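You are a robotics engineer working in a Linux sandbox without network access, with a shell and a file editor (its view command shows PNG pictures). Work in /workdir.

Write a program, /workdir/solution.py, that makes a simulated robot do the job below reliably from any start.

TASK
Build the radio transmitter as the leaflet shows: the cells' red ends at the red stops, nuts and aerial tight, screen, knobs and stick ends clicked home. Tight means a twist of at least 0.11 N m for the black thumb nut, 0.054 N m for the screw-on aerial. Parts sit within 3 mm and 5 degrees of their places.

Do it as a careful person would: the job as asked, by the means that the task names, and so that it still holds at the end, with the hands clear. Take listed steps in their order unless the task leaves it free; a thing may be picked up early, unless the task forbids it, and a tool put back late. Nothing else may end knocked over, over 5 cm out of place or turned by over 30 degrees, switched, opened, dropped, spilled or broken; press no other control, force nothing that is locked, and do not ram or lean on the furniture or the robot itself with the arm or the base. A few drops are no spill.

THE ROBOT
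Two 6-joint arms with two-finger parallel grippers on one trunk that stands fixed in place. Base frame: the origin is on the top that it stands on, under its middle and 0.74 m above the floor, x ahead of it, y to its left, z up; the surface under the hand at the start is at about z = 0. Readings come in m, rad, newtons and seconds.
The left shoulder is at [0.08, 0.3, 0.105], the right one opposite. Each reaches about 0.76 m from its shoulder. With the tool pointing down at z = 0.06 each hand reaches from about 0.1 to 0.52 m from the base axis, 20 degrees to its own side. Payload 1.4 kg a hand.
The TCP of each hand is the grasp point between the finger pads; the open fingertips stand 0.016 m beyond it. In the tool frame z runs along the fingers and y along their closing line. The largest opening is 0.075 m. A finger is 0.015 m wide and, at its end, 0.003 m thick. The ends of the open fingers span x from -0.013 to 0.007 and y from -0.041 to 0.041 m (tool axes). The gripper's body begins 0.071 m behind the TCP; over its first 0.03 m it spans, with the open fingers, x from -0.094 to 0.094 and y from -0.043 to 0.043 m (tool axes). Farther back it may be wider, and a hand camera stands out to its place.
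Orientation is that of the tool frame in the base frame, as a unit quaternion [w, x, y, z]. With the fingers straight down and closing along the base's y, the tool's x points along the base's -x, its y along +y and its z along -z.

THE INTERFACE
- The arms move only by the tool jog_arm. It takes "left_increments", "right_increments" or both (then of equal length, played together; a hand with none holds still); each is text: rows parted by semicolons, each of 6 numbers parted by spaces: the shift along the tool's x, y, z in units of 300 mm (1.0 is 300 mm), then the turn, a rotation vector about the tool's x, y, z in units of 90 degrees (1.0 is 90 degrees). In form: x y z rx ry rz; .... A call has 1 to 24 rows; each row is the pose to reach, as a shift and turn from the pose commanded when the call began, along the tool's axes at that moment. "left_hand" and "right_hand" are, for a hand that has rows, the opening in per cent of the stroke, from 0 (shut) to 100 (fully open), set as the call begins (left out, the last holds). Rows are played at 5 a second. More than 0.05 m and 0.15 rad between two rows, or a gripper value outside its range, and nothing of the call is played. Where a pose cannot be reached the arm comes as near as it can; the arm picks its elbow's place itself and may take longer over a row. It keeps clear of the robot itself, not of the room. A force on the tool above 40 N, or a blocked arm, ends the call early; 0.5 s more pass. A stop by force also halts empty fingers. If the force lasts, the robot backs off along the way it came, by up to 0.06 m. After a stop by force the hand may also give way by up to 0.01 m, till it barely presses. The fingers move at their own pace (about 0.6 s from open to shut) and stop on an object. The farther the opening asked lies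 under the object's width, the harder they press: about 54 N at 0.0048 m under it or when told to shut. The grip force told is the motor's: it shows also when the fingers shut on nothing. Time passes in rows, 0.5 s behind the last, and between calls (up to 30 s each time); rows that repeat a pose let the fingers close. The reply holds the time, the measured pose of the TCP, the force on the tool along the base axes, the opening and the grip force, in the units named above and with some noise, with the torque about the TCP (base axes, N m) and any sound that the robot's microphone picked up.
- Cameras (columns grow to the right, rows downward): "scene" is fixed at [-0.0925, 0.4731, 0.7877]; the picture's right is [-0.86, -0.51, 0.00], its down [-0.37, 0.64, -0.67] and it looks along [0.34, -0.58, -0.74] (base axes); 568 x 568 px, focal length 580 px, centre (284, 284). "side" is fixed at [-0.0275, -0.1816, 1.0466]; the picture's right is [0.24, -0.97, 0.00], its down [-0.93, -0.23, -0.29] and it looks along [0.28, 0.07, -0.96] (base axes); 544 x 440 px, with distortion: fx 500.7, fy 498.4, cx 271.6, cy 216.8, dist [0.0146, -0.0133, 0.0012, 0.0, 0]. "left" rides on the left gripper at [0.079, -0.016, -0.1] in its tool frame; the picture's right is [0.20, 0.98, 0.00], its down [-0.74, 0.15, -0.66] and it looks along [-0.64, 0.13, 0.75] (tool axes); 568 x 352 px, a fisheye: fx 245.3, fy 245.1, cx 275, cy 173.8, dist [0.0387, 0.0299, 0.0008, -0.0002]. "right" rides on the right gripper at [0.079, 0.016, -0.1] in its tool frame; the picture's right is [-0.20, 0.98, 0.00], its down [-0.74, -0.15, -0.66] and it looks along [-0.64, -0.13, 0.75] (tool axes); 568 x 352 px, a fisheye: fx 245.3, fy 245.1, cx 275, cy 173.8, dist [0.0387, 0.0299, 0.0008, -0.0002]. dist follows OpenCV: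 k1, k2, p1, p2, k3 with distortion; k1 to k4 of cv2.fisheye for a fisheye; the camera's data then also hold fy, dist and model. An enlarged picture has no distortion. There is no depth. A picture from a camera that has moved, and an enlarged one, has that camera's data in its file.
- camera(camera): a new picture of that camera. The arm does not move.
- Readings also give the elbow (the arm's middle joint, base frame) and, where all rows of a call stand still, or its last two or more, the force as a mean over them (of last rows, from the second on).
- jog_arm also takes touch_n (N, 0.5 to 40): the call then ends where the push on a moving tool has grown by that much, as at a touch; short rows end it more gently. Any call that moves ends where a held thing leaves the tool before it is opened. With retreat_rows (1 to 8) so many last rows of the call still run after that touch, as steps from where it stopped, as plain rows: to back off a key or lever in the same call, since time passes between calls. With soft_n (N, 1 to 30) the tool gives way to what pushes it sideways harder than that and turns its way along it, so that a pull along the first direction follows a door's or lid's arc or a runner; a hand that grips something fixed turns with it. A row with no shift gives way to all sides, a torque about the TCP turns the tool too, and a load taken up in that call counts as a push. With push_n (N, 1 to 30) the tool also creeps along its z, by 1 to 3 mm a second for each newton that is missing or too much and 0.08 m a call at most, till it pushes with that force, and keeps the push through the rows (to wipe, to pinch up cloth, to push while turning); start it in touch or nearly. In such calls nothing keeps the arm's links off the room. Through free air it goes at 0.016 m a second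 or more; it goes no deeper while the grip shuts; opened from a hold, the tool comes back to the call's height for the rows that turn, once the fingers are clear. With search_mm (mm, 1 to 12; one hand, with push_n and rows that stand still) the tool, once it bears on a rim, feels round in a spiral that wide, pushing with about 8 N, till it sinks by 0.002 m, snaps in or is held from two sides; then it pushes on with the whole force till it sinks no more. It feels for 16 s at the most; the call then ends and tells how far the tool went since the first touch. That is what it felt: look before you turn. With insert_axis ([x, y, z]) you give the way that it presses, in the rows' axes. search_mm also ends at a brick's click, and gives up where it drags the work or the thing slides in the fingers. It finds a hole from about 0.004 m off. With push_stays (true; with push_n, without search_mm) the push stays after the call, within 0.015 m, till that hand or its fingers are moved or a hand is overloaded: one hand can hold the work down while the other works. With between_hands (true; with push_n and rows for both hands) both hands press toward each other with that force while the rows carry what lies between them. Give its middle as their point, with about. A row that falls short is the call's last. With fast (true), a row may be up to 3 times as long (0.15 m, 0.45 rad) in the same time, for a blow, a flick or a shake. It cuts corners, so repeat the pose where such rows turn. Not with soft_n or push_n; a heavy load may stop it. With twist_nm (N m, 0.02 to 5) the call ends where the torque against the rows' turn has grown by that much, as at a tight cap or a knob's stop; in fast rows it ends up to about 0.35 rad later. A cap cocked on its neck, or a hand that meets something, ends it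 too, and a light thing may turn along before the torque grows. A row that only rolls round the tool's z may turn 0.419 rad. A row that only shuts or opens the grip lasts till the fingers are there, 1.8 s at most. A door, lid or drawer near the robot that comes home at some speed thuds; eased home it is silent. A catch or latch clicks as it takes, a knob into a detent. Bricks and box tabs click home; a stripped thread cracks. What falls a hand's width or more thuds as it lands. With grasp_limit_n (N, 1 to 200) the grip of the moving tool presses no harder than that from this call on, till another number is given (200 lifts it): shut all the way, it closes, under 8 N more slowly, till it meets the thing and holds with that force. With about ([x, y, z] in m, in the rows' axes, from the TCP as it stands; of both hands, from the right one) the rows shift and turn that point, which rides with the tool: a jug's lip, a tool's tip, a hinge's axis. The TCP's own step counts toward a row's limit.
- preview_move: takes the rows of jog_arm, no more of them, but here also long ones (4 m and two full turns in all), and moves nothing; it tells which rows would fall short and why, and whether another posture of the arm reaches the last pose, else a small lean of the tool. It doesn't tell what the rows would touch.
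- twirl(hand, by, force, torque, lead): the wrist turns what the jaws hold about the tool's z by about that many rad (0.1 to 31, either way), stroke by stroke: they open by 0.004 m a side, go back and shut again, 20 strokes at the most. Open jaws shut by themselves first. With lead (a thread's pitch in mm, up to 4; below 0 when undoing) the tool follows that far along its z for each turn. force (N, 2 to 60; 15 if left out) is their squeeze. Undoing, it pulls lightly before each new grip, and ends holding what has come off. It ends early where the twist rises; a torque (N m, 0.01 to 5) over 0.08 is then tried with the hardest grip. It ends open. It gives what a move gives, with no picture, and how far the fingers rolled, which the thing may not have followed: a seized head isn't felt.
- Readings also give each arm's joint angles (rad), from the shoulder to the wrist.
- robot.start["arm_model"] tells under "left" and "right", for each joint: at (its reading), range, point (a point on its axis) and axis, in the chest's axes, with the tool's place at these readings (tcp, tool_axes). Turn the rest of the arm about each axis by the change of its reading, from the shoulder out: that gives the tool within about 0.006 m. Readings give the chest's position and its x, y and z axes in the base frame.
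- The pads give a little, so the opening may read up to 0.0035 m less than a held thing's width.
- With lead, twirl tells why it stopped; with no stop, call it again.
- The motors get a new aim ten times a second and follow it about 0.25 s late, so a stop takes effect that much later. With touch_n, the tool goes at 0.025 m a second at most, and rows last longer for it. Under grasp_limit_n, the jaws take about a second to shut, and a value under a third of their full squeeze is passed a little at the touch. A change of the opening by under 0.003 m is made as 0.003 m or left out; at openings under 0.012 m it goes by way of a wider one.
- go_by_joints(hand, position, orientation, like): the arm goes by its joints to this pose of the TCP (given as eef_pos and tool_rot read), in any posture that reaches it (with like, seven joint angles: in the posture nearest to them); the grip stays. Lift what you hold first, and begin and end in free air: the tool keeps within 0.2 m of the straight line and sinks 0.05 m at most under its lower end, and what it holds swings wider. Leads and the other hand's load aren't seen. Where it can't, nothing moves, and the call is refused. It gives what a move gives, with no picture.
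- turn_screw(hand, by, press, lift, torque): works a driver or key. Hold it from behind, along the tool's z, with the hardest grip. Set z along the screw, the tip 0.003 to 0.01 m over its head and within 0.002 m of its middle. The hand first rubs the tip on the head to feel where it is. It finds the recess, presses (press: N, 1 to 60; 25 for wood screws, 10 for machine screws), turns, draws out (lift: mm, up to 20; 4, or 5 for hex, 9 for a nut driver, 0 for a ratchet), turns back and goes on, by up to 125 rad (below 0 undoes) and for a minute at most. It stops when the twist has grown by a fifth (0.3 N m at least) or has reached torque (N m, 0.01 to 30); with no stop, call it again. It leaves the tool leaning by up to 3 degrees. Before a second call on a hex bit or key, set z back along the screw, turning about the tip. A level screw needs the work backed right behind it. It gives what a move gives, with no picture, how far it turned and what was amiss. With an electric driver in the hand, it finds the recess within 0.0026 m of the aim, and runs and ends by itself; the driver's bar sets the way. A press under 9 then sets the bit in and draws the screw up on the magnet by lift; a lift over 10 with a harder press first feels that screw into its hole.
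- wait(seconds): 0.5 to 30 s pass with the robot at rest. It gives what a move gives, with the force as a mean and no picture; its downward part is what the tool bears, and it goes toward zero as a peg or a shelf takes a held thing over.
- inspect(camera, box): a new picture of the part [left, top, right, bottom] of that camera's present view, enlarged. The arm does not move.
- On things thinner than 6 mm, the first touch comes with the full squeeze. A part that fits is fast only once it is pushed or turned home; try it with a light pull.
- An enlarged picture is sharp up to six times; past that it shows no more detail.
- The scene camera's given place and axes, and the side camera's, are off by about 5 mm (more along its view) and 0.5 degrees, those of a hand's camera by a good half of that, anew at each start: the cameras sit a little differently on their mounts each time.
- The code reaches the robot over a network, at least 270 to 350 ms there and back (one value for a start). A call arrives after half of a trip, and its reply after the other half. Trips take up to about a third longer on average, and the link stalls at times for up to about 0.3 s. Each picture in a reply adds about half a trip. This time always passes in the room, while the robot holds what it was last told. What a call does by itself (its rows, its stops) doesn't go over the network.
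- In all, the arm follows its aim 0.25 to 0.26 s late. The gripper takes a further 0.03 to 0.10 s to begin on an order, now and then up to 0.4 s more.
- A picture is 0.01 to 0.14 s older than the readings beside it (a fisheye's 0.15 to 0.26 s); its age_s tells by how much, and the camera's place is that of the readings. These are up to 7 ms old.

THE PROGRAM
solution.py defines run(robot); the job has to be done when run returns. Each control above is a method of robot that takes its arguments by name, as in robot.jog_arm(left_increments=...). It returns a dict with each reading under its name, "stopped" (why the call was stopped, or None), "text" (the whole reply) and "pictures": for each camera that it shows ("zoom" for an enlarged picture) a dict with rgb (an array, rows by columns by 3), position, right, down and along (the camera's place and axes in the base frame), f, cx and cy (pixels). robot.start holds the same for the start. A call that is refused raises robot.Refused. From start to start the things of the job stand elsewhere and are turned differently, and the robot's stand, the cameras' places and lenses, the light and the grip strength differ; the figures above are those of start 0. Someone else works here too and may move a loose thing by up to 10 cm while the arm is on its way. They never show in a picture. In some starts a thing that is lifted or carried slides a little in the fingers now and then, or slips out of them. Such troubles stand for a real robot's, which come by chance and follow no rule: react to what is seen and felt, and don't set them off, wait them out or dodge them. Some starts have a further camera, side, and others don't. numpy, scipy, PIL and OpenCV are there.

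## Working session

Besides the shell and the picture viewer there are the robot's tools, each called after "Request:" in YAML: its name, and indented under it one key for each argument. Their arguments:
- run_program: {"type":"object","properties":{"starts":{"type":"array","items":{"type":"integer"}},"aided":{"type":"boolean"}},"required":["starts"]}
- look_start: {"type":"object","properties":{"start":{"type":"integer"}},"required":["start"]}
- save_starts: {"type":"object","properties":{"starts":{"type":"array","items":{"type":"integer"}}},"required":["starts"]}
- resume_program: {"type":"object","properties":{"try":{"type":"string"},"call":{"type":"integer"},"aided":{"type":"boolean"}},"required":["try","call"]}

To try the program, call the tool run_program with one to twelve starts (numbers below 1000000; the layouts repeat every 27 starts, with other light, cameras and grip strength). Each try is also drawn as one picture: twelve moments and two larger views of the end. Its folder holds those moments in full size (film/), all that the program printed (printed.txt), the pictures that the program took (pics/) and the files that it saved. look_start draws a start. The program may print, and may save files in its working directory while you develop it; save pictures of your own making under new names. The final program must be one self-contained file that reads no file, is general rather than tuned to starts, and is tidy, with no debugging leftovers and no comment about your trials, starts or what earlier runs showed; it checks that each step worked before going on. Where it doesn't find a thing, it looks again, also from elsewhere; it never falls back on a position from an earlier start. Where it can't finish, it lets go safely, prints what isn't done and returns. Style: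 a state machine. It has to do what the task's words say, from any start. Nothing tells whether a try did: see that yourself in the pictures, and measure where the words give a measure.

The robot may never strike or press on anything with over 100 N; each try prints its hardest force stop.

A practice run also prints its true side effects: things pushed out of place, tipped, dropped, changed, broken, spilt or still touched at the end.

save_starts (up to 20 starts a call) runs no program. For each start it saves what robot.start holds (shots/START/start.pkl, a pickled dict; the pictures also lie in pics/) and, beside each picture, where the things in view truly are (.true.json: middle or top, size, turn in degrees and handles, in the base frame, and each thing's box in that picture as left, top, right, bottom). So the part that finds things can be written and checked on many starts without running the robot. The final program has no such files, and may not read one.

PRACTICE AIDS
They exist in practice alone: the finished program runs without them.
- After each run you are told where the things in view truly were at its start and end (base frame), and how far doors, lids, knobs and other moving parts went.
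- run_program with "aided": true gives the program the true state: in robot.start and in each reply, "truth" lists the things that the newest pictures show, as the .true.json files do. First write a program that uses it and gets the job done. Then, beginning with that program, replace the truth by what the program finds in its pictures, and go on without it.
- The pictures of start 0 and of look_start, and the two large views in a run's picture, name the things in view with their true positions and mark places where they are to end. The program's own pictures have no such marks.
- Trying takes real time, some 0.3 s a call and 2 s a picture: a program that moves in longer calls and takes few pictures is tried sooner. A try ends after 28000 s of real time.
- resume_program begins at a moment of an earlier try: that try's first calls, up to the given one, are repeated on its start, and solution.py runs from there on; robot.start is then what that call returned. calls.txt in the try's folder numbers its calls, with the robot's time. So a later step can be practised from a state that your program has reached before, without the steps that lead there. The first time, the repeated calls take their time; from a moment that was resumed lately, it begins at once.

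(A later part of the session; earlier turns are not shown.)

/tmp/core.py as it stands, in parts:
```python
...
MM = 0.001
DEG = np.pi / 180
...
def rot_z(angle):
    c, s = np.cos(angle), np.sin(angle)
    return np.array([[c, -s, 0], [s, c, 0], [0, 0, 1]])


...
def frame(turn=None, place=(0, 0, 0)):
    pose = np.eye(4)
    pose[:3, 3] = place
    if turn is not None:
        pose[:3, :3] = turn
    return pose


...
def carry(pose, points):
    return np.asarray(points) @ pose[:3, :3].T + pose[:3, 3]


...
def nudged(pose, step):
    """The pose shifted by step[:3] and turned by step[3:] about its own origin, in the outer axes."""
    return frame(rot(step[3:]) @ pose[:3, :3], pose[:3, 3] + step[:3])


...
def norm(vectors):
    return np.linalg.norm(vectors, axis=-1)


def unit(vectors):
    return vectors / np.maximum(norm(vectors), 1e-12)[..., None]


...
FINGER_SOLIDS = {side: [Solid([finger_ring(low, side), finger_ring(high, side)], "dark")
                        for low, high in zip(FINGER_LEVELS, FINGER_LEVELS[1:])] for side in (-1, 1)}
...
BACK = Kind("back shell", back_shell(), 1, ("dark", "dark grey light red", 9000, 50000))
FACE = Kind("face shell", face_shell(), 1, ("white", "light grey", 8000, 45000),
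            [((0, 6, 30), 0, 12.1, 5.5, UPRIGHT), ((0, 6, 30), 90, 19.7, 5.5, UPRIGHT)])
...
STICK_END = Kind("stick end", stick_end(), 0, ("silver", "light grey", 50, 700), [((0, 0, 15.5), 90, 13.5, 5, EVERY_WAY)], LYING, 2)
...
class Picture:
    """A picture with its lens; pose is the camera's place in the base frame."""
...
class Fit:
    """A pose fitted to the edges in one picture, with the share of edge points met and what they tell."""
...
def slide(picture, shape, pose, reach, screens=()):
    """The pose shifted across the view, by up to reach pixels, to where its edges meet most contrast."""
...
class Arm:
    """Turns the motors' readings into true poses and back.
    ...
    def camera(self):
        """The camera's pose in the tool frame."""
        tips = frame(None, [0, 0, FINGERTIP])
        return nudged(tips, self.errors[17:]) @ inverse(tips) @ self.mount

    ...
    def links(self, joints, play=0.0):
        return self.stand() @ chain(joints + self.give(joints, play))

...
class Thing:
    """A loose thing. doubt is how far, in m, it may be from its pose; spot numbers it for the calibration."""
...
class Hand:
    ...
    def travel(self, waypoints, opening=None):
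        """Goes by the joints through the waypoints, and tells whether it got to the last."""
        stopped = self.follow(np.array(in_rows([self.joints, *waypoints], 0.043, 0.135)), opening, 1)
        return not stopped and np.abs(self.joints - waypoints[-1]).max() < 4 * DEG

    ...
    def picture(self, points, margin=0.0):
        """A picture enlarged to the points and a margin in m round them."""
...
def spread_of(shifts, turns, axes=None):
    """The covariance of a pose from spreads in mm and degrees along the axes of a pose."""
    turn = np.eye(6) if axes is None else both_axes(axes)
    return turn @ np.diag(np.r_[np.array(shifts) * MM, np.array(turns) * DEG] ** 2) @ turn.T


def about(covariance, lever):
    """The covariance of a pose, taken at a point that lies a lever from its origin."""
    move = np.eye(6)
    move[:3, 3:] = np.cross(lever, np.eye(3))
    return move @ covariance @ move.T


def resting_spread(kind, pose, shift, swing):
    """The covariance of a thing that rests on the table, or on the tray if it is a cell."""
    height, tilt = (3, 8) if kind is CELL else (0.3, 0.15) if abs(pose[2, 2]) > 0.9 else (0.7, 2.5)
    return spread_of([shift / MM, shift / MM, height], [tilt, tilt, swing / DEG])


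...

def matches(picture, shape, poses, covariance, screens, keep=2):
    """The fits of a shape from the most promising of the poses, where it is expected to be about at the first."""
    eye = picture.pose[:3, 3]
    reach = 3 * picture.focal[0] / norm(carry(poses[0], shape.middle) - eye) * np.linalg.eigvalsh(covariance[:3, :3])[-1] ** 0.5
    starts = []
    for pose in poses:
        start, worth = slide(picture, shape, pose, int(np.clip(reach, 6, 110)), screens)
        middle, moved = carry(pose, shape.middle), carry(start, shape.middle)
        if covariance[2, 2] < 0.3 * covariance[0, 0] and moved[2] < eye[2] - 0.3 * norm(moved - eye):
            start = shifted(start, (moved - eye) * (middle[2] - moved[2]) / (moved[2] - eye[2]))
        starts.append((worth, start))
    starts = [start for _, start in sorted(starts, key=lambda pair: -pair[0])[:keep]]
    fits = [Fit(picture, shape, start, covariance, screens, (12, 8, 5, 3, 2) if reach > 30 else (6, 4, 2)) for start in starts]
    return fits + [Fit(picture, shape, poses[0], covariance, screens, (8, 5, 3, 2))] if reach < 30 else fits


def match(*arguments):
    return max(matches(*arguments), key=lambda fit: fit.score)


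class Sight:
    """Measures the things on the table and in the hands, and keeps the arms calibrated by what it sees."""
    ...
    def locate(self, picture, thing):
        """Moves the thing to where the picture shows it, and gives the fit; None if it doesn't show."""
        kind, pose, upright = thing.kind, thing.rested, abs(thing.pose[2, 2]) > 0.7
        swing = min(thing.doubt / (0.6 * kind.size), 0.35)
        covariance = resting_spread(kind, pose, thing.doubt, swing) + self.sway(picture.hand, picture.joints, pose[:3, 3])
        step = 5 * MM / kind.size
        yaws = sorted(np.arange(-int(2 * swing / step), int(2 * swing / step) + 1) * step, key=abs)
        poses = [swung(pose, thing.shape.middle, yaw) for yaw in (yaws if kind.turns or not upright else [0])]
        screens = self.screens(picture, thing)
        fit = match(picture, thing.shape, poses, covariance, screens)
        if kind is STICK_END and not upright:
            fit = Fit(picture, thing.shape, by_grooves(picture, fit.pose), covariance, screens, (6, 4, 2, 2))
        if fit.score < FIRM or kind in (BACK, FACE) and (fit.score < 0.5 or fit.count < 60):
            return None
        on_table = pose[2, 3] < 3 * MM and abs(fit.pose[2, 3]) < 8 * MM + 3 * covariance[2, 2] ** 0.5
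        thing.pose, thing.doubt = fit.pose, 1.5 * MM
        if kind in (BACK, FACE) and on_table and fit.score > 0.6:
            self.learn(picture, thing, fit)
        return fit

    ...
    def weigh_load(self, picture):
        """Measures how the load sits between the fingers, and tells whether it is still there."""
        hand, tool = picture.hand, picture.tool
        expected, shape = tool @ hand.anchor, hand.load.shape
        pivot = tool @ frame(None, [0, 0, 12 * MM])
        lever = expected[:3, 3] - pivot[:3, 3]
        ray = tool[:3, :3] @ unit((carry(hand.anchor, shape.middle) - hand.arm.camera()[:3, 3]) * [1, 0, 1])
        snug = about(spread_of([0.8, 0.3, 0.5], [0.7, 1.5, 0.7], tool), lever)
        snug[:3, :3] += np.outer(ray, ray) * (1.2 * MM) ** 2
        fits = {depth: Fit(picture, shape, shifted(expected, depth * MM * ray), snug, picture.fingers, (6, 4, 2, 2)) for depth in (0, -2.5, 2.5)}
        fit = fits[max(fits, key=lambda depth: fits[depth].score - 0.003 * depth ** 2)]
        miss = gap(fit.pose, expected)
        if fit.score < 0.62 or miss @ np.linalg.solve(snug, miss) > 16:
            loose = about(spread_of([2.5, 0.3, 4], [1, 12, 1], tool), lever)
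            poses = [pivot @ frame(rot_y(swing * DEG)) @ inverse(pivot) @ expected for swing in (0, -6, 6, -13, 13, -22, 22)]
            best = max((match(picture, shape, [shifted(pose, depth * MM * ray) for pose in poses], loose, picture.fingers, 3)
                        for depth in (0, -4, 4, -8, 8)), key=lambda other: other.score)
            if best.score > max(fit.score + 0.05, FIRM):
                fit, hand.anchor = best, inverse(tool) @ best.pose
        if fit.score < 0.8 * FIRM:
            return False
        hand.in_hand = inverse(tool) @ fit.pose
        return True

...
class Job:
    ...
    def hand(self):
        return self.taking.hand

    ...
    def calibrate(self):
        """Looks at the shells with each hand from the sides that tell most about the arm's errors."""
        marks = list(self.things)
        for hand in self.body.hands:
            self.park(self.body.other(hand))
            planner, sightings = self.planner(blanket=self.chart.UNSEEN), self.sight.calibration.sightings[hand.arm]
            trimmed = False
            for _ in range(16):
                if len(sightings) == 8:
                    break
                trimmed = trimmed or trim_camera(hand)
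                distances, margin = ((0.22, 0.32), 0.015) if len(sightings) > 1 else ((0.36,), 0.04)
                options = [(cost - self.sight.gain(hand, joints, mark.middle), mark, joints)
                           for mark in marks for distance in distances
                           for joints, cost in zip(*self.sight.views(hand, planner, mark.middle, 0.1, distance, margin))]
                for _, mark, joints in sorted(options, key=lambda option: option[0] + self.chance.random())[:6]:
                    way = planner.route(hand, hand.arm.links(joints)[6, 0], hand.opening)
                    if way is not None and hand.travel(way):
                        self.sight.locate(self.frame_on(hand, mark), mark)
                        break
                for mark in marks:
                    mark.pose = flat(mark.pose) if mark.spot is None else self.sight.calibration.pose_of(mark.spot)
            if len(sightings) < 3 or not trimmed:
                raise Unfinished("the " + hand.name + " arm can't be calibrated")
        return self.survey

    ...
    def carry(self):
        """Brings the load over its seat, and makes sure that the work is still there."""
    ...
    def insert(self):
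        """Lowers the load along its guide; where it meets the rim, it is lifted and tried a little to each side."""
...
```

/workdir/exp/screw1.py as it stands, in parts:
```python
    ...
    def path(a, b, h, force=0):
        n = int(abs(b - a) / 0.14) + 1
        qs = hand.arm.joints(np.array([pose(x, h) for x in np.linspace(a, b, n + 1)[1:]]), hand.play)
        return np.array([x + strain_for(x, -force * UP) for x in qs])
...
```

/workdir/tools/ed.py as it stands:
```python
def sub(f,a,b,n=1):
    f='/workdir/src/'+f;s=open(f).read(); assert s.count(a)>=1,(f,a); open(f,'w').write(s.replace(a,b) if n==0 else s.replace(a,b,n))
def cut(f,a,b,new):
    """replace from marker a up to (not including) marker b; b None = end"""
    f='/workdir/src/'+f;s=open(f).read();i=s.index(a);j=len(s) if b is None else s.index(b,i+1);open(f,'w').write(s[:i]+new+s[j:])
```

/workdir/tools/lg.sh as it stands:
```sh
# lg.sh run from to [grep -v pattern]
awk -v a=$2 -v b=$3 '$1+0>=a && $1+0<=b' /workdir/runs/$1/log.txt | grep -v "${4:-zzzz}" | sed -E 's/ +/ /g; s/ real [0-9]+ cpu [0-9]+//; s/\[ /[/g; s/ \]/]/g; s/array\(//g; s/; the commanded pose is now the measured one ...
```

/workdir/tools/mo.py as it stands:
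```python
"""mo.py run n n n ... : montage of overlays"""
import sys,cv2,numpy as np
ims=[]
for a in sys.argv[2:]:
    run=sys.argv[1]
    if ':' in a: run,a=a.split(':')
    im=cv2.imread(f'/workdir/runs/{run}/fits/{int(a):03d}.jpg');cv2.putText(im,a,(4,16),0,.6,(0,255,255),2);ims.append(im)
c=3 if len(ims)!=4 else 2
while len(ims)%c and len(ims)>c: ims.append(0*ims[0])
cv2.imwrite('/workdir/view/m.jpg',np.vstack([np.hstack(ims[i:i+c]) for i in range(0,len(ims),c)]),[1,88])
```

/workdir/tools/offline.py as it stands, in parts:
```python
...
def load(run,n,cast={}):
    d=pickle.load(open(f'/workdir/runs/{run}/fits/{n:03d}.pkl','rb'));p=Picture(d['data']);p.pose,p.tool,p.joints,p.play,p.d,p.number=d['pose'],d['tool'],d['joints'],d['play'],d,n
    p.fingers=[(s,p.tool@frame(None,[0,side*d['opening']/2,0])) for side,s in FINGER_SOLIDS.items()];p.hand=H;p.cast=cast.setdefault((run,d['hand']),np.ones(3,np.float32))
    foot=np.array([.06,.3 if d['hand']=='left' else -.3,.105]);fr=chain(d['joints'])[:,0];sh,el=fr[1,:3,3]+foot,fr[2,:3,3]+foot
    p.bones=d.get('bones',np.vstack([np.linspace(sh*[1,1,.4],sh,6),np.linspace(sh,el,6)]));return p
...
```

Request:
run_program:
  starts: [108,109,110,111]
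  aided: true

```text
start 108: the program ran to its end; ended at 108 s after 63 calls; force stops 0; side effects: none; picture: runs/020_start108/film.png
truly, at the start (base frame, m): transmitter back shell middle [0.172, 0.077, 0.026], turned -153.0 degrees; transmitter face shell middle [0.392, 0.077, 0.019], turned 92.0 degrees; main board middle [0.469, 0.205, 0.019], turned 176.0 degrees; radio module middle [0.347, -0.427, 0.023], turned 154.0 degrees; red stick gimbal middle [0.364, -0.088, 0.025], turned 10.0 degrees; toggle unit middle [0.17, -0.354, 0.026], turned 164.0 degrees; green round cell middle [0.152, -0.281, 0.009], turned 106.0 degrees; blue stick gimbal middle [0.249, 0.284, 0.025], turned -97.0 degrees; toggle unit middle [0.464, -0.289, 0.026], turned -157.0 degrees; green round cell middle [0.298, -0.179, 0.013], turned -95.0 degrees; display screen middle [0.35, -0.168, 0.01], turned -84.0 degrees; black thumb nut middle [0.323, -0.307, 0.009], turned -97.0 degrees; silver stick end middle [0.238, -0.37, 0.007], turned 10.0 degrees; yellow knob middle [0.468, -0.126, 0.008], turned 91.0 degrees; black thumb nut middle [0.26, -0.414, 0.009], turned -72.0 degrees; silver stick end middle [0.172, -0.527, 0.007], turned -44.0 degrees
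truly, at the end (base frame, m): transmitter back shell middle [0.172, 0.077, 0.026], turned -153.0 degrees; transmitter face shell middle [0.392, 0.077, 0.019], turned 92.0 degrees; main board middle [0.469, 0.205, 0.019], turned 176.0 degrees; radio module middle [0.347, -0.427, 0.023], turned 154.0 degrees; red stick gimbal middle [0.364, -0.088, 0.025], turned 10.0 degrees; toggle unit middle [0.17, -0.354, 0.026], turned 164.0 degrees; green round cell middle [0.152, -0.281, 0.009], turned 106.0 degrees; blue stick gimbal middle [0.249, 0.284, 0.025], turned -97.0 degrees; toggle unit middle [0.464, -0.289, 0.026], turned -157.0 degrees; green round cell middle [0.298, -0.179, 0.013], turned -95.0 degrees; display screen middle [0.35, -0.168, 0.01], turned -84.0 degrees; black thumb nut middle [0.323, -0.307, 0.009], turned -97.0 degrees; silver stick end middle [0.238, -0.37, 0.007], turned 10.0 degrees; yellow knob middle [0.468, -0.126, 0.008], turned 91.0 degrees; black thumb nut middle [0.26, -0.414, 0.009], turned -72.0 degrees; silver stick end middle [0.172, -0.527, 0.007], turned -44.0 degrees
Not done: board, screen, cell, cell, toggle, toggle, module, red gimbal, blue gimbal, face shell, thumb nut, thumb nut, knob, knob, stick end, stick end, aerial - the right arm can't be calibrated

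start 109: the program ran to its end; ended at 1337 s after 721 calls; force stops 0; side effects: none; picture: runs/020_start109/film.png
truly, at the start (base frame, m): transmitter back shell middle [0.291, 0.053, 0.026], turned -90.0 degrees; transmitter face shell middle [0.416, 0.235, 0.019], turned 3.0 degrees; main board middle [0.131, 0.159, 0.019], turned 18.0 degrees; radio module middle [0.489, -0.257, 0.023], turned -103.0 degrees; red stick gimbal middle [0.473, 0.081, 0.025], turned 80.0 degrees; toggle unit middle [0.161, 0.013, 0.026], turned -42.0 degrees; green round cell middle [0.145, -0.141, 0.012], turned -11.0 degrees; blue stick gimbal middle [0.28, 0.305, 0.025], turned 121.0 degrees; toggle unit middle [0.437, -0.019, 0.026], turned -22.0 degrees; green round cell middle [0.294, -0.129, 0.009], turned 110.0 degrees; display screen middle [0.37, -0.114, 0.01], turned 134.0 degrees; black thumb nut middle [0.426, -0.177, 0.009], turned -102.0 degrees; silver stick end middle [0.119, -0.233, 0.007], turned -80.0 degrees; yellow knob middle [0.485, -0.11, 0.008], turned -98.0 degrees; black thumb nut middle [0.337, -0.232, 0.009], turned -11.0 degrees; silver stick end middle [0.311, -0.326, 0.007], turned -44.0 degrees
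truly, at the end (base frame, m): transmitter back shell middle [0.291, 0.052, 0.026], turned -90.0 degrees; transmitter face shell middle [0.291, 0.051, 0.037], turned -90.0 degrees; main board middle [0.264, 0.051, 0.033], turned -89.0 degrees; radio module middle [0.343, 0.051, 0.027], turned -90.0 degrees; red stick gimbal middle [0.305, 0.093, 0.029], turned 90.0 degrees; toggle unit middle [0.343, 0.112, 0.03], turned 0.0 degrees; green round cell middle [0.236, 0.016, 0.02], turned -89.0 degrees; blue stick gimbal middle [0.306, 0.01, 0.029], turned 90.0 degrees; toggle unit middle [0.344, -0.008, 0.03], turned -89.0 degrees; green round cell middle [0.236, 0.087, 0.02], turned -90.0 degrees; display screen middle [0.264, 0.051, 0.026], turned -90.0 degrees; black thumb nut middle [0.288, 0.126, 0.05], turned -90.0 degrees; silver stick end middle [0.119, -0.233, 0.007], turned -80.0 degrees; yellow knob middle [0.264, -0.003, 0.049], turned -107.0 degrees; black thumb nut middle [0.289, -0.023, 0.05], turned 72.0 degrees; silver stick end middle [0.305, 0.093, 0.056], turned -23.0 degrees
Not done: stick end, aerial - the stick end could not be put in

start 110: the program ran to its end; ended at 1861 s after 954 calls; force stops 0; side effects: none; picture: runs/020_start110/film.png
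truly, at the start (base frame, m): transmitter back shell middle [0.24, -0.08, 0.026], turned 14.0 degrees; transmitter face shell middle [0.352, 0.165, 0.019], turned -79.0 degrees; main board middle [0.3, 0.326, 0.019], turned 22.0 degrees; radio module middle [0.603, -0.301, 0.023], turned -29.0 degrees; red stick gimbal middle [0.128, 0.187, 0.025], turned 62.0 degrees; toggle unit middle [0.417, -0.477, 0.026], turned 153.0 degrees; green round cell middle [0.065, -0.148, 0.009], turned 93.0 degrees; blue stick gimbal middle [0.178, 0.106, 0.025], turned -141.0 degrees; toggle unit middle [0.472, -0.147, 0.026], turned -122.0 degrees; green round cell middle [0.317, -0.23, 0.011], turned 152.0 degrees; display screen middle [0.384, -0.233, 0.01], turned 88.0 degrees; black thumb nut middle [0.261, -0.294, 0.009], turned -97.0 degrees; silver stick end middle [0.304, -0.404, 0.007], turned 128.0 degrees; yellow knob middle [0.446, -0.098, 0.008], turned -82.0 degrees; black thumb nut middle [0.374, -0.331, 0.009], turned -1.0 degrees; silver stick end middle [0.259, -0.481, 0.007], turned -86.0 degrees
truly, at the end (base frame, m): transmitter back shell middle [0.241, -0.078, 0.026], turned 15.0 degrees; transmitter face shell middle [0.24, -0.079, 0.037], turned 15.0 degrees; main board middle [0.247, -0.105, 0.033], turned 15.0 degrees; radio module middle [0.227, -0.029, 0.027], turned -166.0 degrees; red stick gimbal middle [0.196, -0.075, 0.029], turned -165.0 degrees; toggle unit middle [0.285, -0.013, 0.03], turned -75.0 degrees; green round cell middle [0.289, -0.123, 0.02], turned 15.0 degrees; blue stick gimbal middle [0.277, -0.054, 0.029], turned -75.0 degrees; toggle unit middle [0.17, -0.044, 0.03], turned -75.0 degrees; green round cell middle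 [0.22, -0.141, 0.02], turned 15.0 degrees; display screen middle [0.247, -0.105, 0.026], turned 15.0 degrees; black thumb nut middle [0.169, -0.101, 0.05], turned -71.0 degrees; silver stick end middle [0.196, -0.075, 0.056], turned -57.0 degrees; yellow knob middle [0.3, -0.091, 0.049], turned 54.0 degrees; black thumb nut middle [0.313, -0.062, 0.05], turned -61.0 degrees; silver stick end middle [0.277, -0.054, 0.056], turned -123.0 degrees

start 111: the program ran to its end; ended at 1782 s after 964 calls; force stops 0; side effects: none; picture: runs/020_start111/film.png
truly, at the start (base frame, m): transmitter back shell middle [0.194, 0.084, 0.026], turned -106.0 degrees; transmitter face shell middle [0.408, 0.273, 0.019], turned -119.0 degrees; main board middle [0.391, 0.495, 0.019], turned -54.0 degrees; radio module middle [0.388, -0.335, 0.023], turned -149.0 degrees; red stick gimbal middle [0.176, 0.248, 0.025], turned -132.0 degrees; toggle unit middle [0.388, -0.146, 0.026], turned -36.0 degrees; green round cell middle [0.164, -0.094, 0.012], turned 19.0 degrees; blue stick gimbal middle [0.261, 0.295, 0.025], turned 167.0 degrees; toggle unit middle [0.204, -0.402, 0.026], turned 37.0 degrees; green round cell middle [0.307, -0.081, 0.009], turned -93.0 degrees; display screen middle [0.347, 0.005, 0.01], turned -113.0 degrees; black thumb nut middle [0.289, -0.17, 0.009], turned -89.0 degrees; silver stick end middle [0.124, -0.141, 0.007], turned -43.0 degrees; yellow knob middle [0.42, 0.067, 0.008], turned -143.0 degrees; black thumb nut middle [0.456, -0.144, 0.009], turned 99.0 degrees; silver stick end middle [0.163, -0.403, 0.007], turned -62.0 degrees
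truly, at the end (base frame, m): transmitter back shell middle [0.193, 0.081, 0.026], turned -104.0 degrees; transmitter face shell middle [0.193, 0.082, 0.037], turned -104.0 degrees; main board middle [0.166, 0.087, 0.033], turned -104.0 degrees; radio module middle [0.243, 0.068, 0.027], turned 74.0 degrees; red stick gimbal middle [0.217, 0.118, 0.029], turned 166.0 degrees; toggle unit middle [0.259, 0.126, 0.03], turned -15.0 degrees; green round cell middle [0.149, 0.129, 0.02], turned -104.0 degrees; blue stick gimbal middle [0.197, 0.037, 0.029], turned 166.0 degrees; toggle unit middle [0.229, 0.01, 0.03], turned 76.0 degrees; green round cell middle [0.131, 0.061, 0.02], turned -105.0 degrees; display screen middle [0.166, 0.087, 0.026], turned -105.0 degrees; black thumb nut middle [0.209, 0.154, 0.05], turned -108.0 degrees; silver stick end middle [0.217, 0.118, 0.056], turned 10.0 degrees; yellow knob middle [0.179, 0.14, 0.049], turned -112.0 degrees; black thumb nut middle [0.172, 0.01, 0.05], turned 150.0 degrees; silver stick end middle [0.197, 0.037, 0.056], turned 96.0 degrees
```

```bash
cd /workdir; python tools/sumlog.py 020 | cut -c1-1500; bash tools/lg.sh 020_start108 0 70 "take_aim" 190
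```

```text
020_start108 0:board [wake][calibrate]???????????????[withdraw] 63  107.7 end real 176 cpu 15
    Not done: board, screen, cell, cell, toggle, toggle, module, red gimbal, blue gimbal, face shell, thumb nut, thumb nut, knob, knob, stick end, stick end, aerial - the right arm can't be calibrated
020_start109 0:board [wake][calibrate][survey] | 93:board cagCAIk(0.4) | 120:screen cagCAIPk(-2.8) | 151:cell cagCAIk(4.5) | 190:cell cagCAIk(5.1) | 218:toggle cagCAIk(0.7) | 245:toggle cagCAIk(0.6) | 274:module cagCAIk(0.5) | 306:red gim cagdcagCAIk(0.7) | 353:blue gi cagCAIk(0.3) | 382:face sh cagCAIk(0.6) | 411:thumb n cagdcagCAISrTk(3.3) | 504:thumb n cagCAISrTk(2.4) | 580:knob cagCAIPk(-1.7) | 612:knob cagCAIPk(-2.4) | 641:stick e ca!orcca?[search]c!noplanagdcagCAIPk(-1.5) | 715:stick e c!noplanc!noplanc!noplanc!noplanc!noplan[withdraw] 721 1336.7 end real 2298 cpu 76
    Not done: stick end, aerial - the stick end could not be put in
020_start110 0:board [wake][calibrate][survey] | 101:board cagCAIk(0.2) | 129:screen cagCAIPk(-0.0) | 160:cell cagdcagCAIk(5.2) | 213:cell ca!orccagCAIk(5.3) | 240:toggle cagdcagCAIk(0.8) | 286:toggle cagCAIk(0.6) | 311:module ca!orccagdcagCAIk(1.2) | 365:red gim cagCAIk(0.1) | 394:blue gi cagCAIk(0.4) | 421:face sh cagCAIk(0.1) | 450:thumb n cagCAISrTk(0.9) | 526:thumb n cagCAISrTk(0.3) | 604:knob cagCAIPk(-1.3) | 631:knob cagCAIPk(-1.2) | 664:stick e cacagdcagdcagCAIPk(-0.7) | 746:stick e cagdcagCAIPk(-1.0) | 805:aerial cagdcagCAI[retry](5.8)CAISrTk(1.9) | 953: c[withdraw] 954 1860.9 end real 3237 cpu 90
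    
020_start111 0:board [wake][calibrate][survey] | 109:board cagCAIk(0.8) | 134:screen cagCAIPk(-0.5) | 163:cell cagCAIk(4.5) | 192:cell cagCAIk(6.1){0.86 0.7 1.4 1.2 0.5 0.4 -0.0} | 227:toggle cagCAIk(0.4) | 266:toggle cagCAIk(0.5) | 292:module cagCAIk(0.2) | 317:red gim cagCAIk(0.5) | 346:blue gi cagCAIk(0.6) | 372:face sh cagCAIk(0.3) | 405:thumb n cagdcagCAISrTk(3.1){0.82 -0.1 -0.7 -1.1 -0.0 2.5 1.9} | 499:thumb n cagCAISrTk(1.1) | 577:knob cagCAIPk(-0.6) | 619:knob cagdcagCAIPk(-2.0){0.63 0.4 -1.6 -0.9 -0.3 -0.0 -0.3} | 665:stick e cagdcagd!STOP698[recover][search]cagdcagdcagCAIPk(-0.3) | 773:stick e cagdcagdcagCAIPk(-0.8){0.68 -0.5 0.4 0.2 0.8 2.6 -0.0} | 847:aerial cagdcagCAISrTk(1.1) | 963: c[withdraw] 964 1782.1 end real 3141 cpu 96
    
0 == wake board pat 1.00
4 travel left 1 q [0.7 -0.1 1.6 1.39 -0.01 -0.01] left [-1.66 -1.93 -0.6 -0.58 0.14 -0.29]
6 travel right 1 q [-0.1 -0.1 1.6 1.41 -0. -0.01] left [2.04 1.19 -0.46 0.06 -0.16 -0.53]
8 find back shell 4 1.8s 0.84 [0.158, 0.071] z1.0
8 find face shell 4 0.3s 0.85 [0.386, 0.079] z1.0
8 == calibrate board pat 1.00
9 trim left 0.936 [-0.13 0.66 4.86 0.14 0.03 -0.09]
10 travel left 1 q [-0.5 0.27 1.2 0.99 0.09 -1.47] left [2.62 1.36 1.44 0.08 -0.39 0.06]
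11 pic 2 locate face shell True 0.904 700 moved [10.25 -0.26 -0.03 0.14 0.14 1.85] z -0.0 tilt 0.20
12 travel left 1 q [-0.48 -0.46 2.04 0.44 -0.24 -1.93] left [0.16 -1.59 -0.44 0.01 0.12 -0.31]
13 pic 3 locate face shell True 0.888 700 moved [1.79 -5.22 -0.51 0.26 -0.4 -1.91] z -0.5 tilt 0.47
15 travel left 1 q [-1.33 0.01 1.82 1.16 -0.74 1.47] left [0.24 1.24 -0.71 -0.01 0.05 0.02]
16 pic 4 locate face shell True 0.853 700 moved [5.08 -3.78 -0.36 -0.02 -0.15 -0.4] z -0.4 tilt 0.15
18 travel left 1 q [0.02 -0.49 2.1 1.16 0.77 -1.22] left [-1.11 -0.98 -0.33 -0.07 0.56 -0.04]
19 pic 5 locate back shell True 0.751 700 moved [23.92 0.57 -0.1 -0.02 0.04 0.17] z -0.1 tilt 0.04
20 travel left 1 q [0.14 0.14 1.82 1.38 0.83 -1.12] left [-0.47 -0.92 0.04 0.24 -0.12 0.21]
21 pic 6 locate face shell True 0.88 700 moved [-0.72 1.37 0.13 -0.04 0.01 -0.16] z 0.1 tilt 0.04
22 travel left 1 q [-0.6 -0.48 1.82 1.42 0.89 -0.] left [1.87 -2.38 0.56 0.04 -0.3 -0.21]
23 pic 7 locate back shell True 0.779 700 moved [0.45 0.46 0.09 0.09 -0.13 -0.13] z 0.1 tilt 0.16
24 travel left 1 q [-1.39 0.37 1.1 1.38 -0.22 1.78] left [-0.29 -0.24 1.85 0.02 -0.29 -0.05]
25 pic 8 locate back shell True 0.727 700 moved [0.03 0.4 -0.47 0.04 -0.09 -0.29] z -0.5 tilt 0.10
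26 travel left 1 q [-1.39 0.37 1.1 1.38 -0.22 1.78] left [-0.18 -0.24 1.75 0.02 -0.29 -0.05]
27 pic 9 locate back shell True 0.727 700 moved [-0.13 0.28 -0.24 0.07 -0.04 -0.11] z -0.2 tilt 0.08
29 travel left 1 q [0.7 -0.1 1.59 1.4 0. 0.] left [-0.16 0.57 -1.41 -0.02 0.08 0.18]
30 trim right 0.886 [-1.76 -3.4 -2.39 -0.02 0.04 -0.01]
31 travel right 1 q [0.82 0.19 1.42 0.57 0.24 1.93] left [-1.38 -1.14 -2.29 -0.17 0.07 0.19]
32 pic 11 locate face shell False 0.397 700 moved [0. 0. 0. 0. 0. 0.] z 0.0 tilt 0.00
33 travel right 1 q [0.82 0.19 1.43 0.56 0.23 1.93] left [-0.81 0.47 -0.23 -0.01 -0.12 -0.22]
34 pic 12 locate face shell False 0.403 700 moved [0. 0. 0. 0. 0. 0.] z 0.0 tilt 0.00
35 travel right 1 q [0.82 0.19 1.44 0.56 0.24 1.93] left [-0.42 0.17 0.77 0.04 -0.06 0.18]
36 pic 13 locate face shell False 0.41 700 moved [0. 0. 0. 0. 0. 0.] z 0.0 tilt 0.00
37 travel right 1 q [0.82 0.19 1.44 0.56 0.24 1.93] left [-0.23 0.07 0.97 0.13 -0.1 -0.15]
38 pic 14 locate face shell False 0.408 700 moved [0. 0. 0. 0. 0. 0.] z 0.0 tilt 0.00
39 travel right 1 q [1.01 0.33 1.09 1.02 0.46 1.92] left [-1.28 -0.4 0.6 -0.38 -0.16 -0.18]
40 pic 15 locate face shell False 0.262 700 moved [0. 0. 0. 0. 0. 0.] z 0.0 tilt 0.00
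41 travel right 1 q [1.01 0.33 1.09 1.03 0.47 1.92] left [-0.67 -0.51 -0.09 -0.31 0.05 -0.06]
42 pic 16 locate face shell False 0.264 700 moved [0. 0. 0. 0. 0. 0.] z 0.0 tilt 0.00
43 travel right 1 q [1.01 0.33 1.09 1.03 0.47 1.92] left [-0.67 -0.61 -0.09 -0.31 0.05 -0.06]
44 pic 17 locate face shell False 0.261 700 moved [0. 0. 0. 0. 0. 0.] z 0.0 tilt 0.00
45 travel right 1 q [0.82 0.19 1.43 0.57 0.24 1.93] left [-0.11 -0.74 -0.11 0.14 0.01 -0.04]
46 pic 18 locate face shell False 0.405 700 moved [0. 0. 0. 0. 0. 0.] z 0.0 tilt 0.00
47 travel right 1 q [0.82 0.19 1.43 0.57 0.24 1.93] left [-0.21 -0.53 -0.01 0.25 -0.12 0.01]
48 pic 19 locate face shell False 0.403 700 moved [0. 0. 0. 0. 0. 0.] z 0.0 tilt 0.00
49 travel right 1 q [0.82 0.19 1.43 0.57 0.24 1.93] left [1.09 -0.13 0.68 0.27 -0.26 -0.02]
50 pic 20 locate face shell False 0.402 700 moved [0. 0. 0. 0. 0. 0.] z 0.0 tilt 0.00
51 travel right 1 q [0.6 -0.17 1.86 0.49 0.02 1.95] left [1.25 0.28 1.14 0.21 -0.19 -0.1]
52 pic 21 locate face shell False 0.466 700 moved [0. 0. 0. 0. 0. 0.] z 0.0 tilt 0.00
53 travel right 1 q [0.51 -0.02 1.91 0.11 -0.25 1.89] left [1.87 0.28 -0.51 -0.08 0.18 0.11]
54 pic 22 locate face shell False 0.377 700 moved [0. 0. 0. 0. 0. 0.] z 0.0 tilt 0.00
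55 travel right 1 q [0.82 0.18 1.45 0.54 0.24 1.94] left [1.17 -0.74 1.07 -0.37 0.16 0.02]
56 pic 23 locate face shell False 0.422 700 moved [0. 0. 0. 0. 0. 0.] z 0.0 tilt 0.00
57 travel right 1 q [0.61 -0.16 1.85 0.48 0.02 1.95] left [-0.77 -1.84 1.16 -0.05 -0.04 -0.01]
58 pic 24 locate face shell False 0.47 700 moved [0. 0. 0. 0. 0. 0.] z 0.0 tilt 0.00
59 travel right 1 q [1.01 0.33 1.11 1.02 0.47 1.92] left [0.09 -0.01 2.77 -0.16 0. -0.17]
60 pic 25 locate face shell False 0.274 700 moved [0. 0. 0. 0. 0. 0.] z 0.0 tilt 0.00
61 travel right 1 q [1.3 0.09 1.23 1.13 0.18 1.82] left [-0.97 0.63 1.08 -0.21 -0.14 -0.08]
62 pic 26 locate back shell True 0.591 700 moved [-23.37 53.07 6.3 1.2 -0.67 -0.35] z 6.3 tilt 1.37
62 == withdraw board pat 1.00
63 travel right 1 q [-0.09 -0.1 1.6 1.4 0. 0.] left [-1.12 -0.93 -1. 0.13 0.3 -0.05]
63 end
```

```bash
cd /workdir; python tools/mo.py 020_start108 11 21 26
```

```text
(no output)
```

View /workdir/view/m.jpg

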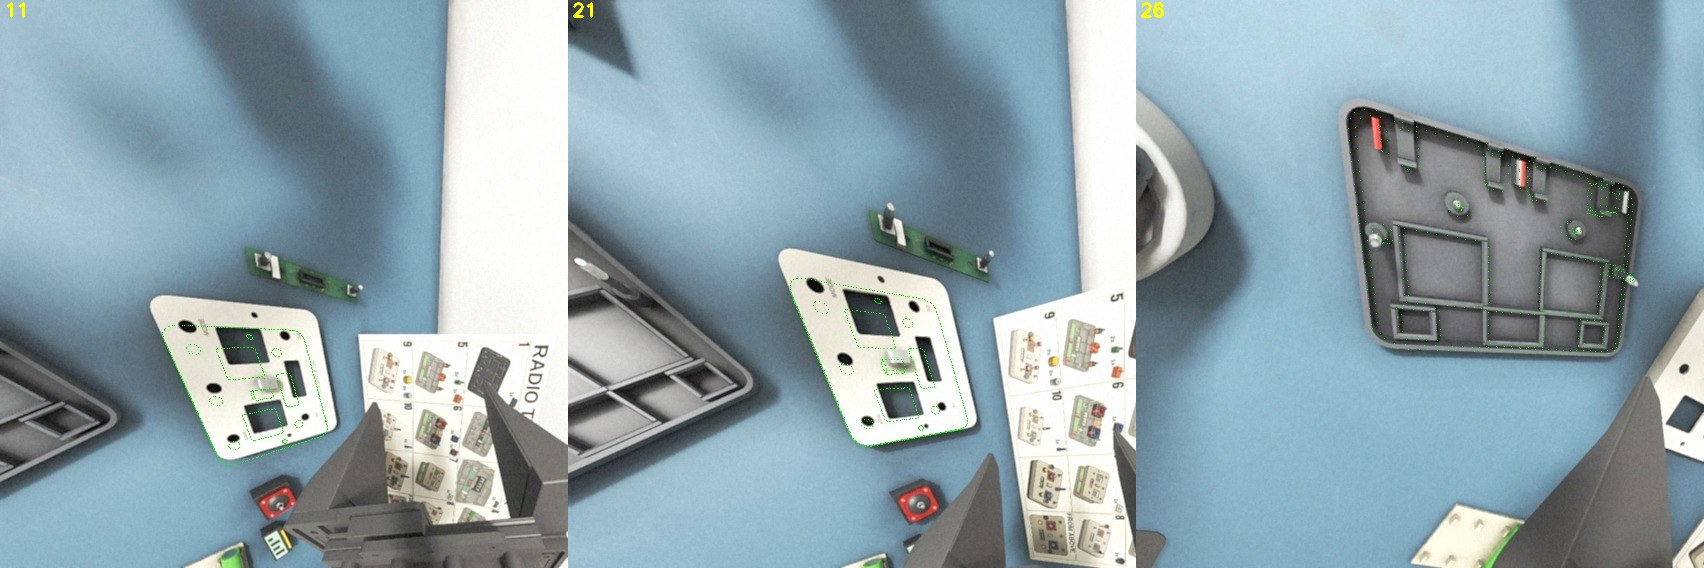

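```bash
cd /workdir; export OMP_NUM_THREADS=1 OPENBLAS_NUM_THREADS=1; cat > /tmp/e2.py <<'E'
from ed import *
cut('i_look.py','def about(','def resting_spread','''def levered(lever):
    """The matrix that takes a step of a pose to a point that lies a lever from its origin."""
    move = np.eye(6)
    move[:3, 3:] = np.cross(lever, np.eye(3))
    return move


''')
sub('i_look.py','''        snug = about(spread_of([0.8, 0.3, 0.5], [0.7, 1.5, 0.7], tool), lever)''','''        snug = lever @ spread_of([0.8, 0.3, 0.5], [0.7, 1.5, 0.7], tool) @ lever.T''')
sub('i_look.py','''loose = about(spread_of([2.5, 0.3, 4], [1, 12, 1], tool), lever)''','''loose = lever @ spread_of([2.5, 0.3, 4], [1, 12, 1], tool) @ lever.T''')
sub('i_look.py','''lever = expected[:3, 3] - pivot[:3, 3]''','''lever = levered(expected[:3, 3] - pivot[:3, 3])''')
cut('i_look.py','def matches(','def match(','''def brought(pose, covariance, point, eye, target):
    """The likeliest pose near this one whose point lies on the line of sight to a target."""
    across = np.eye(3) - np.outer(*[unit(target - eye)] * 2)
    rates = across @ levered(pose[:3, :3] @ point)[:3]
    gain = covariance @ rates.T @ np.linalg.inv(rates @ covariance @ rates.T + 1e-12 * np.eye(3))
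    return nudged(pose, gain @ across @ (eye - carry(pose, point)))


def matches(picture, shape, poses, covariance, screens, keep=2):
    """The fits of a shape from the most promising of the poses, where it is expected to be about at the first."""
    eye = picture.pose[:3, 3]
    reach = 3 * picture.focal[0] / norm(carry(poses[0], shape.middle) - eye) * np.linalg.eigvalsh(covariance[:3, :3])[-1] ** 0.5

    def slid(pose, pixels):
        start, worth = slide(picture, shape, pose, int(np.clip(pixels, 6, 110)), screens)
        return worth, brought(pose, covariance + spread_of([0.5] * 3, [0] * 3), shape.middle, eye, carry(start, shape.middle))

    starts = [slid(pose, reach) for pose in poses]
    if reach > 80:
        starts = [slid(start, 30) for _, start in starts]
    starts = [start for _, start in sorted(starts, key=lambda pair: -pair[0])[:keep]]
    fits = [Fit(picture, shape, start, covariance, screens, (12, 8, 5, 3, 2) if reach > 30 else (6, 4, 2)) for start in starts]
    return fits + [Fit(picture, shape, poses[0], covariance, screens, (8, 5, 3, 2))] if reach < 30 else fits


''')
sub('i_look.py','''        fit = match(picture, thing.shape, poses, covariance, screens)
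        if kind is STICK_END''','''        fit = match(picture, thing.shape, poses, covariance, screens)
        if fit.score < 0.7 and covariance[2, 2] > (5 * MM) ** 2:
            steps = np.random.default_rng(0).multivariate_normal(np.zeros(6), covariance / 2, 40)
            fit = match(picture, thing.shape, [fit.pose] + [nudged(pose, step) for step in steps], covariance, screens, 8)
        if kind is STICK_END''')
sub('m_job.py','''            trimmed = False
''','''            trimmed, tried = False, [hand.joints]
''')
sub('m_job.py','''distance, margin))]
''','''distance, margin))
                           if np.abs(tried - joints).max(1).min() > 0.3]
''')
sub('m_job.py','''                    if way is not None and hand.travel(way):
''','''                    tried.append(joints)
                    if way is not None and hand.travel(way):
''')
E
PYTHONPATH=tools python /tmp/e2.py; cat src/[a-y]_*.py > /tmp/core.py; cat > tools/firstlook.py <<'E'
"""replays the first calibration looks with a fresh calibration, also with extra arm errors"""
import sys,pickle,glob,time;sys.path.insert(0,'/tmp')
from core import *
import types
np.set_printoptions(precision=2,suppress=True,linewidth=200)
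rng=np.random.default_rng(1); extra=float(sys.argv[2])
for run in sorted(glob.glob('/workdir/runs/'+sys.argv[1])):
  out=[];t0=time.time()
  for f in sorted(glob.glob(run+'/fits/*.pkl'))[:28]:
    d=pickle.load(open(f,'rb'))
    if d['state'][0]!='calibrate' or not d['fits'] or d['fits'][0][0]=='?' or not d['truth']: continue
    kind=BACK if d['fits'][0][0]=='back shell' else FACE
    t=[t for t in d['truth'] if kind.name in t['name']]
    if not t: continue
    pose=frame(rot_z(t[0]['yaw']*DEG),[*t[0]['centre'][:2],0])
    h=types.SimpleNamespace(load=None,arm=Arm([0.06,0.3*(1 if d['hand']=='left' else -1),0.105],d['mount']))
    h.arm.errors=h.arm.errors+extra*Arm.SPREAD*rng.normal(size=len(Arm.SPREAD))
    s=Sight(types.SimpleNamespace(hands=[h]),[]); s.learn=lambda *a:0
    p=Picture(d['data']); p.tool=h.arm.links(d['joints'])[6,0]; p.pose=p.tool@h.arm.camera(); p.hand=h;p.joints=d['joints']
    p.fingers=[(so,p.tool@frame(None,[0,side*d['opening']/2,0])) for side,so in FINGER_SOLIDS.items()]
    th=Thing(kind,pose,0.01); fit=s.locate(p,th)
    out.append(fit.score if fit else 0)
  print(run[-12:],np.array(out),'%.1fs'%(time.time()-t0))
E
python tools/firstlook.py '020*' 0; python tools/firstlook.py '020*' 1
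```

```text
020_start108 [0.91 0.89 0.85 0.75 0.88 0.78 0.73 0.73 0.89 0.88 0.89 0.89 0.86 0.85 0.86 0.89 0.89 0.89 0.88 0.88 0.9  0.89 0.86 0.82] 8.6s
020_start109 [0.9  0.86 0.77 0.78 0.79 0.76 0.75 0.78 0.86 0.78 0.73 0.74 0.75 0.75 0.84 0.89] 7.1s
020_start110 [0.76 0.89 0.97 0.83 0.9  0.81 0.74 0.93 0.88 0.78 0.92 0.77 0.91 0.88 0.88 0.71] 5.9s
020_start111 [0.85 0.71 0.74 0.81 0.76 0.71 0.72 0.71 0.81 0.82 0.76 0.74 0.74 0.82 0.77 0.77 0.75] 7.0s
020_start108 [0.91 0.89 0.85 0.77 0.88 0.78 0.74 0.74 0.89 0.89 0.89 0.89 0.86 0.85 0.86 0.89 0.89 0.89 0.88 0.88 0.9  0.89 0.86 0.81] 9.0s
020_start109 [0.9  0.86 0.75 0.78 0.78 0.76 0.74 0.78 0.85 0.78 0.72 0.74 0.76 0.76 0.83 0.9 ] 8.7s
020_start110 [0.75 0.9  0.97 0.81 0.9  0.81 0.71 0.93 0.88 0.78 0.92 0.77 0.91 0.88 0.88 0.71] 8.7s
020_start111 [0.86 0.71 0.74 0.81 0.77 0.71 0.72 0.71 0.81 0.82 0.75 0.75 0.74 0.82 0.76 0.77 0.74] 8.7s
```

```bash
cd /workdir; bash tools/lg.sh 020_start109 641 722 "take_aim\|glide" 210; ls runs/020_start109/ck | tail -12
```

```text
641 pic 124 locate face shell True 0.83 377 moved [-0.12 -0.33 0.31 -0.04 -0.01 -0.02] z 18.8 tilt 0.55
641 seated? knob 0.671 [0.34 -0.29 -0.48 -0.88 0.55 0.03]
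641 == choose stick end pat 1.00
641 plan stick end [0.18 0.17 0.01] 2 1.2s [('left', 40, '', 14, 28, 1.01, [0.19, 0.18, 0.01])), ('left', 40, '', 14, 28, 0.28, [0.15, 0.12, 0.]))]
641 == approach stick end pat 0.97
642 travel right 2 q [-0.4 -0.1 1.6 1.4 0. 0.] left [0.35 -0.2 0.1 0.25 -0.06 -0.11]
645 ORACLE bars left [0.14 0.12 0.02]
645 == choose stick end pat 0.97
645 plan stick end [0.18 0.17 0.01] 2 1.1s [('left', 40, '', 14, 28, 1.01, [0.19, 0.18, 0.01])), ('left', 40, '', 14, 28, 0.29, [0.15, 0.12, 0.]))]
645 == approach stick end pat 0.95
649 travel left 2 q [-1.45 -0.33 2.4 1.33 -0.85 -1.9] left [-0.31 0.43 -0.56 0.46 -0.43 -0.07]
650 pic 125 locate stick end False 0.099 244 moved [0. 0. 0. 0. 0. 0.] z 6.6 tilt 90.59
650 == search stick end pat 0.95
651 travel left 2 q [-0.93 -0.44 2.13 1.02 -0.11 -1.34] left [0.89 0.4 2.56 -0.17 -0.3 0.14]
652 sweep [126] wall -0.526
652 find stick end 1 0.5s
653 travel left 1 q [-0.9 -0.26 1.98 1.03 -0.09 -1.38] left [0.76 -0.76 3.92 -0.14 -0.19 -0.06]
655 travel left 1 q [-0.31 -0.16 2.09 1.11 0.61 -1.08] left [-0.23 0.72 1.68 -0.45 -0.06 0.11]
657 travel left 1 q [-0.68 0.12 1.61 1.15 0.48 -0.39] left [1.29 0.33 3.83 -0.42 -0.37 0.21]
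659 travel left 1 q [-0.62 -0.47 2.3 1.03 0.32 -0.99] left [-0.36 0.68 -1.36 0.13 0.12 0.02]
661 travel left 1 q [-0.62 -0.47 2.31 1.03 0.32 -0.99] left [-0.22 -0.01 0.37 -0.1 -0.02 0.06]
662 sweep [127, 128, 129, 130, 131] wall -0.526
662 find stick end 5 2.0s 0.85 [0.305, 0.127] z-0.0 0.75 [0.226, -0.159] z-0.0 0.74 [0.539, -0.135] z-0.0 0.68 [0.24, 0.132] z0.0
662 == choose stick end pat 0.95
662 plan stick end [0.3 0.13 0.01] 2 1.2s None
662 plan stick end [0.31 -0.33 0.01] 2 1.2s [('right', 40, '', 14, 28, 0.32, [0.32, -0.34, 0.01])), ('right', 40, '', 14, 28, 0.28, [0.19, -0.05, 0.]))]
662 == approach stick end pat 0.92
663 travel left 1 q [0.7 -0.11 1.61 1.39 -0. 0.] left [0.3 -0.14 1.19 -0.34 -0.03 0.13]
667 travel right 2 q [0.29 -0.51 2.52 0.6 0.71 0.92] left [-0.24 -0.43 -3.18 -0.54 0.55 -0.02]
668 pic 132 locate stick end True 0.656 243 moved [2.18 -2.82 -0.73 -2.45 -3.22 -0.44] z 6.2 tilt 93.46
668 merit 0.732
668 == grasp stick end pat 0.92
673 jog_arm right {'right_hand': 0.0} F [-3.4, -1.2, 10.2] T 0.33 op 0.013 49.7 
675 pic 133 load stick end True 0.507 off [1.07 -0.16 -3.34 -0.03 6.08 -0.11] SLID
675 == set_down stick end pat 0.92
676 travel right 8 q [0.59 0.23 2.14 0.95 -0.61 1.29] left [-0.37 1. 2.46 0.35 -0.04 0.23]
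677 pic 134 load stick end True 0.536 off [-0.1 0.01 0.07 -0.09 -0.09 -0.07] 
683 pic 135 locate stick end True 0.556 131 moved [-2.02 -2.21 0.23 0. -0.04 2.77] z 0.2 tilt 0.04
683 == choose stick end pat 0.92
683 plan stick end [0.19 -0.05 0.01] 2 0.0s [('left', 0, '', 14, 28, 0.08, [0.19, -0.05, 0.])), ('left', 0, '', 14, 28, 0.09, [0.31, 0.09, 0.04]))]
683 == approach stick end pat 0.90
684 travel right 3 q [-0.4 -0.1 1.6 1.4 0.01 -0.] left [0.52 0.99 1.68 0.13 -0.52 -0.02]
689 travel left 2 q [-1.32 0.43 1.48 1.26 0. 1.39] left [-0.19 0.78 0.71 -0.23 -0.2 0.09]
690 pic 136 locate stick end True 0.554 230 moved [0.33 0.51 -0.27 -0.04 -0.04 -1.65] z -0.0 tilt 0.09
690 merit 0.627
690 == grasp stick end pat 0.90
694 jog_arm left {'left_hand': 0.0} F [-0.2, 0.5, 0.4] T -0.03 op 0.012 50.6 
696 pic 137 load stick end True 0.477 off [0.56 0.17 -0.65 -0.1 0.88 -0.02] 
696 == carry stick end pat 0.90
697 travel left 5 q [-0.81 0.22 1.72 1.22 0.01 1.44] left [-0.99 0.54 -0.5 0.35 0.25 -0.02]
698 pic 138 load stick end True 0.587 off [0.59 0.17 -0.53 -0.31 1.58 -0.01] 
698 pic 138 locate face shell True 0.567 163 moved [-0.6 1.5 0.64 -0.08 0.16 -0.23] z 19.5 tilt 0.42
698 guide red gimbal 0.831 109 [0.05 -0.21 0.02 0.02 0.05 0.]
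698 == align stick end pat 0.90
701 pic 139 load stick end True 0.603 off [0.48 0.28 -0.52 -0.56 1.35 -0.01] 
701 pic 139 locate face shell True 0.601 158 moved [0.26 -0.15 0.25 -0.04 -0.03 -0.09] z 19.7 tilt 0.46
701 guide red gimbal 0.713 60 [-0.01 0. 0. -0. 0. 0.01]
705 == insert stick end pat 0.90
709 press 2.5 [-0.4 -0.68 1.13 0.01 0.18 -0.08]
709 == push stick end pat 0.90 h 1.1
710 press 10 [-0.65 -0.91 0.3 0.02 0.43 -0.16]
711 jog_arm left {} F [-0.8, 0.4, 17.3] T -0.02 op 0.012 50.1 heard: snap
711 press 18 [-0.84 -1. -1.54 0.08 0.58 -0.13]
711 == check stick end pat 0.90 h -1.5
715 pic 140 locate face shell True 0.675 430 moved [-0.52 -0.55 -0.35 0.05 -0.13 0.44] z 19.4 tilt 0.56
715 seated? stick end 0.75 [0.55 0.54 0.3 2.06 -0.02 -0.01]
715 == choose stick end pat 1.00
715 plan stick end [0.3 0.13 0.01] 2 0.9s None
716 travel left 2 q [-0.66 0.69 0.95 1.21 -0.6 0.7] left [0.93 -0.01 0.09 0.3 0.09 0.05]
717 sweep [141] wall -0.526
717 == choose stick end pat 0.77
717 plan stick end [0.3 0.13 0.01] 2 0.9s None
717 sweep [] wall -0.526
717 == choose stick end pat 0.55
717 plan stick end [0.3 0.13 0.01] 2 0.9s None
717 sweep [] wall -0.526
717 == choose stick end pat 0.32
717 plan stick end [0.3 0.13 0.01] 2 0.9s None
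717 sweep [] wall -0.526
717 == choose stick end pat 0.10
717 plan stick end [0.3 0.13 0.01] 2 0.9s None
720 == withdraw stick end pat 1.00
721 travel left 1 q [0.69 -0.11 1.61 1.4 -0.01 -0.01] left [0.24 1.81 -0.74 -0.32 0.11 -0.23]
721 end
0382.pkl
0411.pkl
0430.pkl
0504.pkl
0580.pkl
0612.pkl
0641.pkl
0645.pkl
0662.pkl
0683.pkl
0715.pkl
0717.pkl
```

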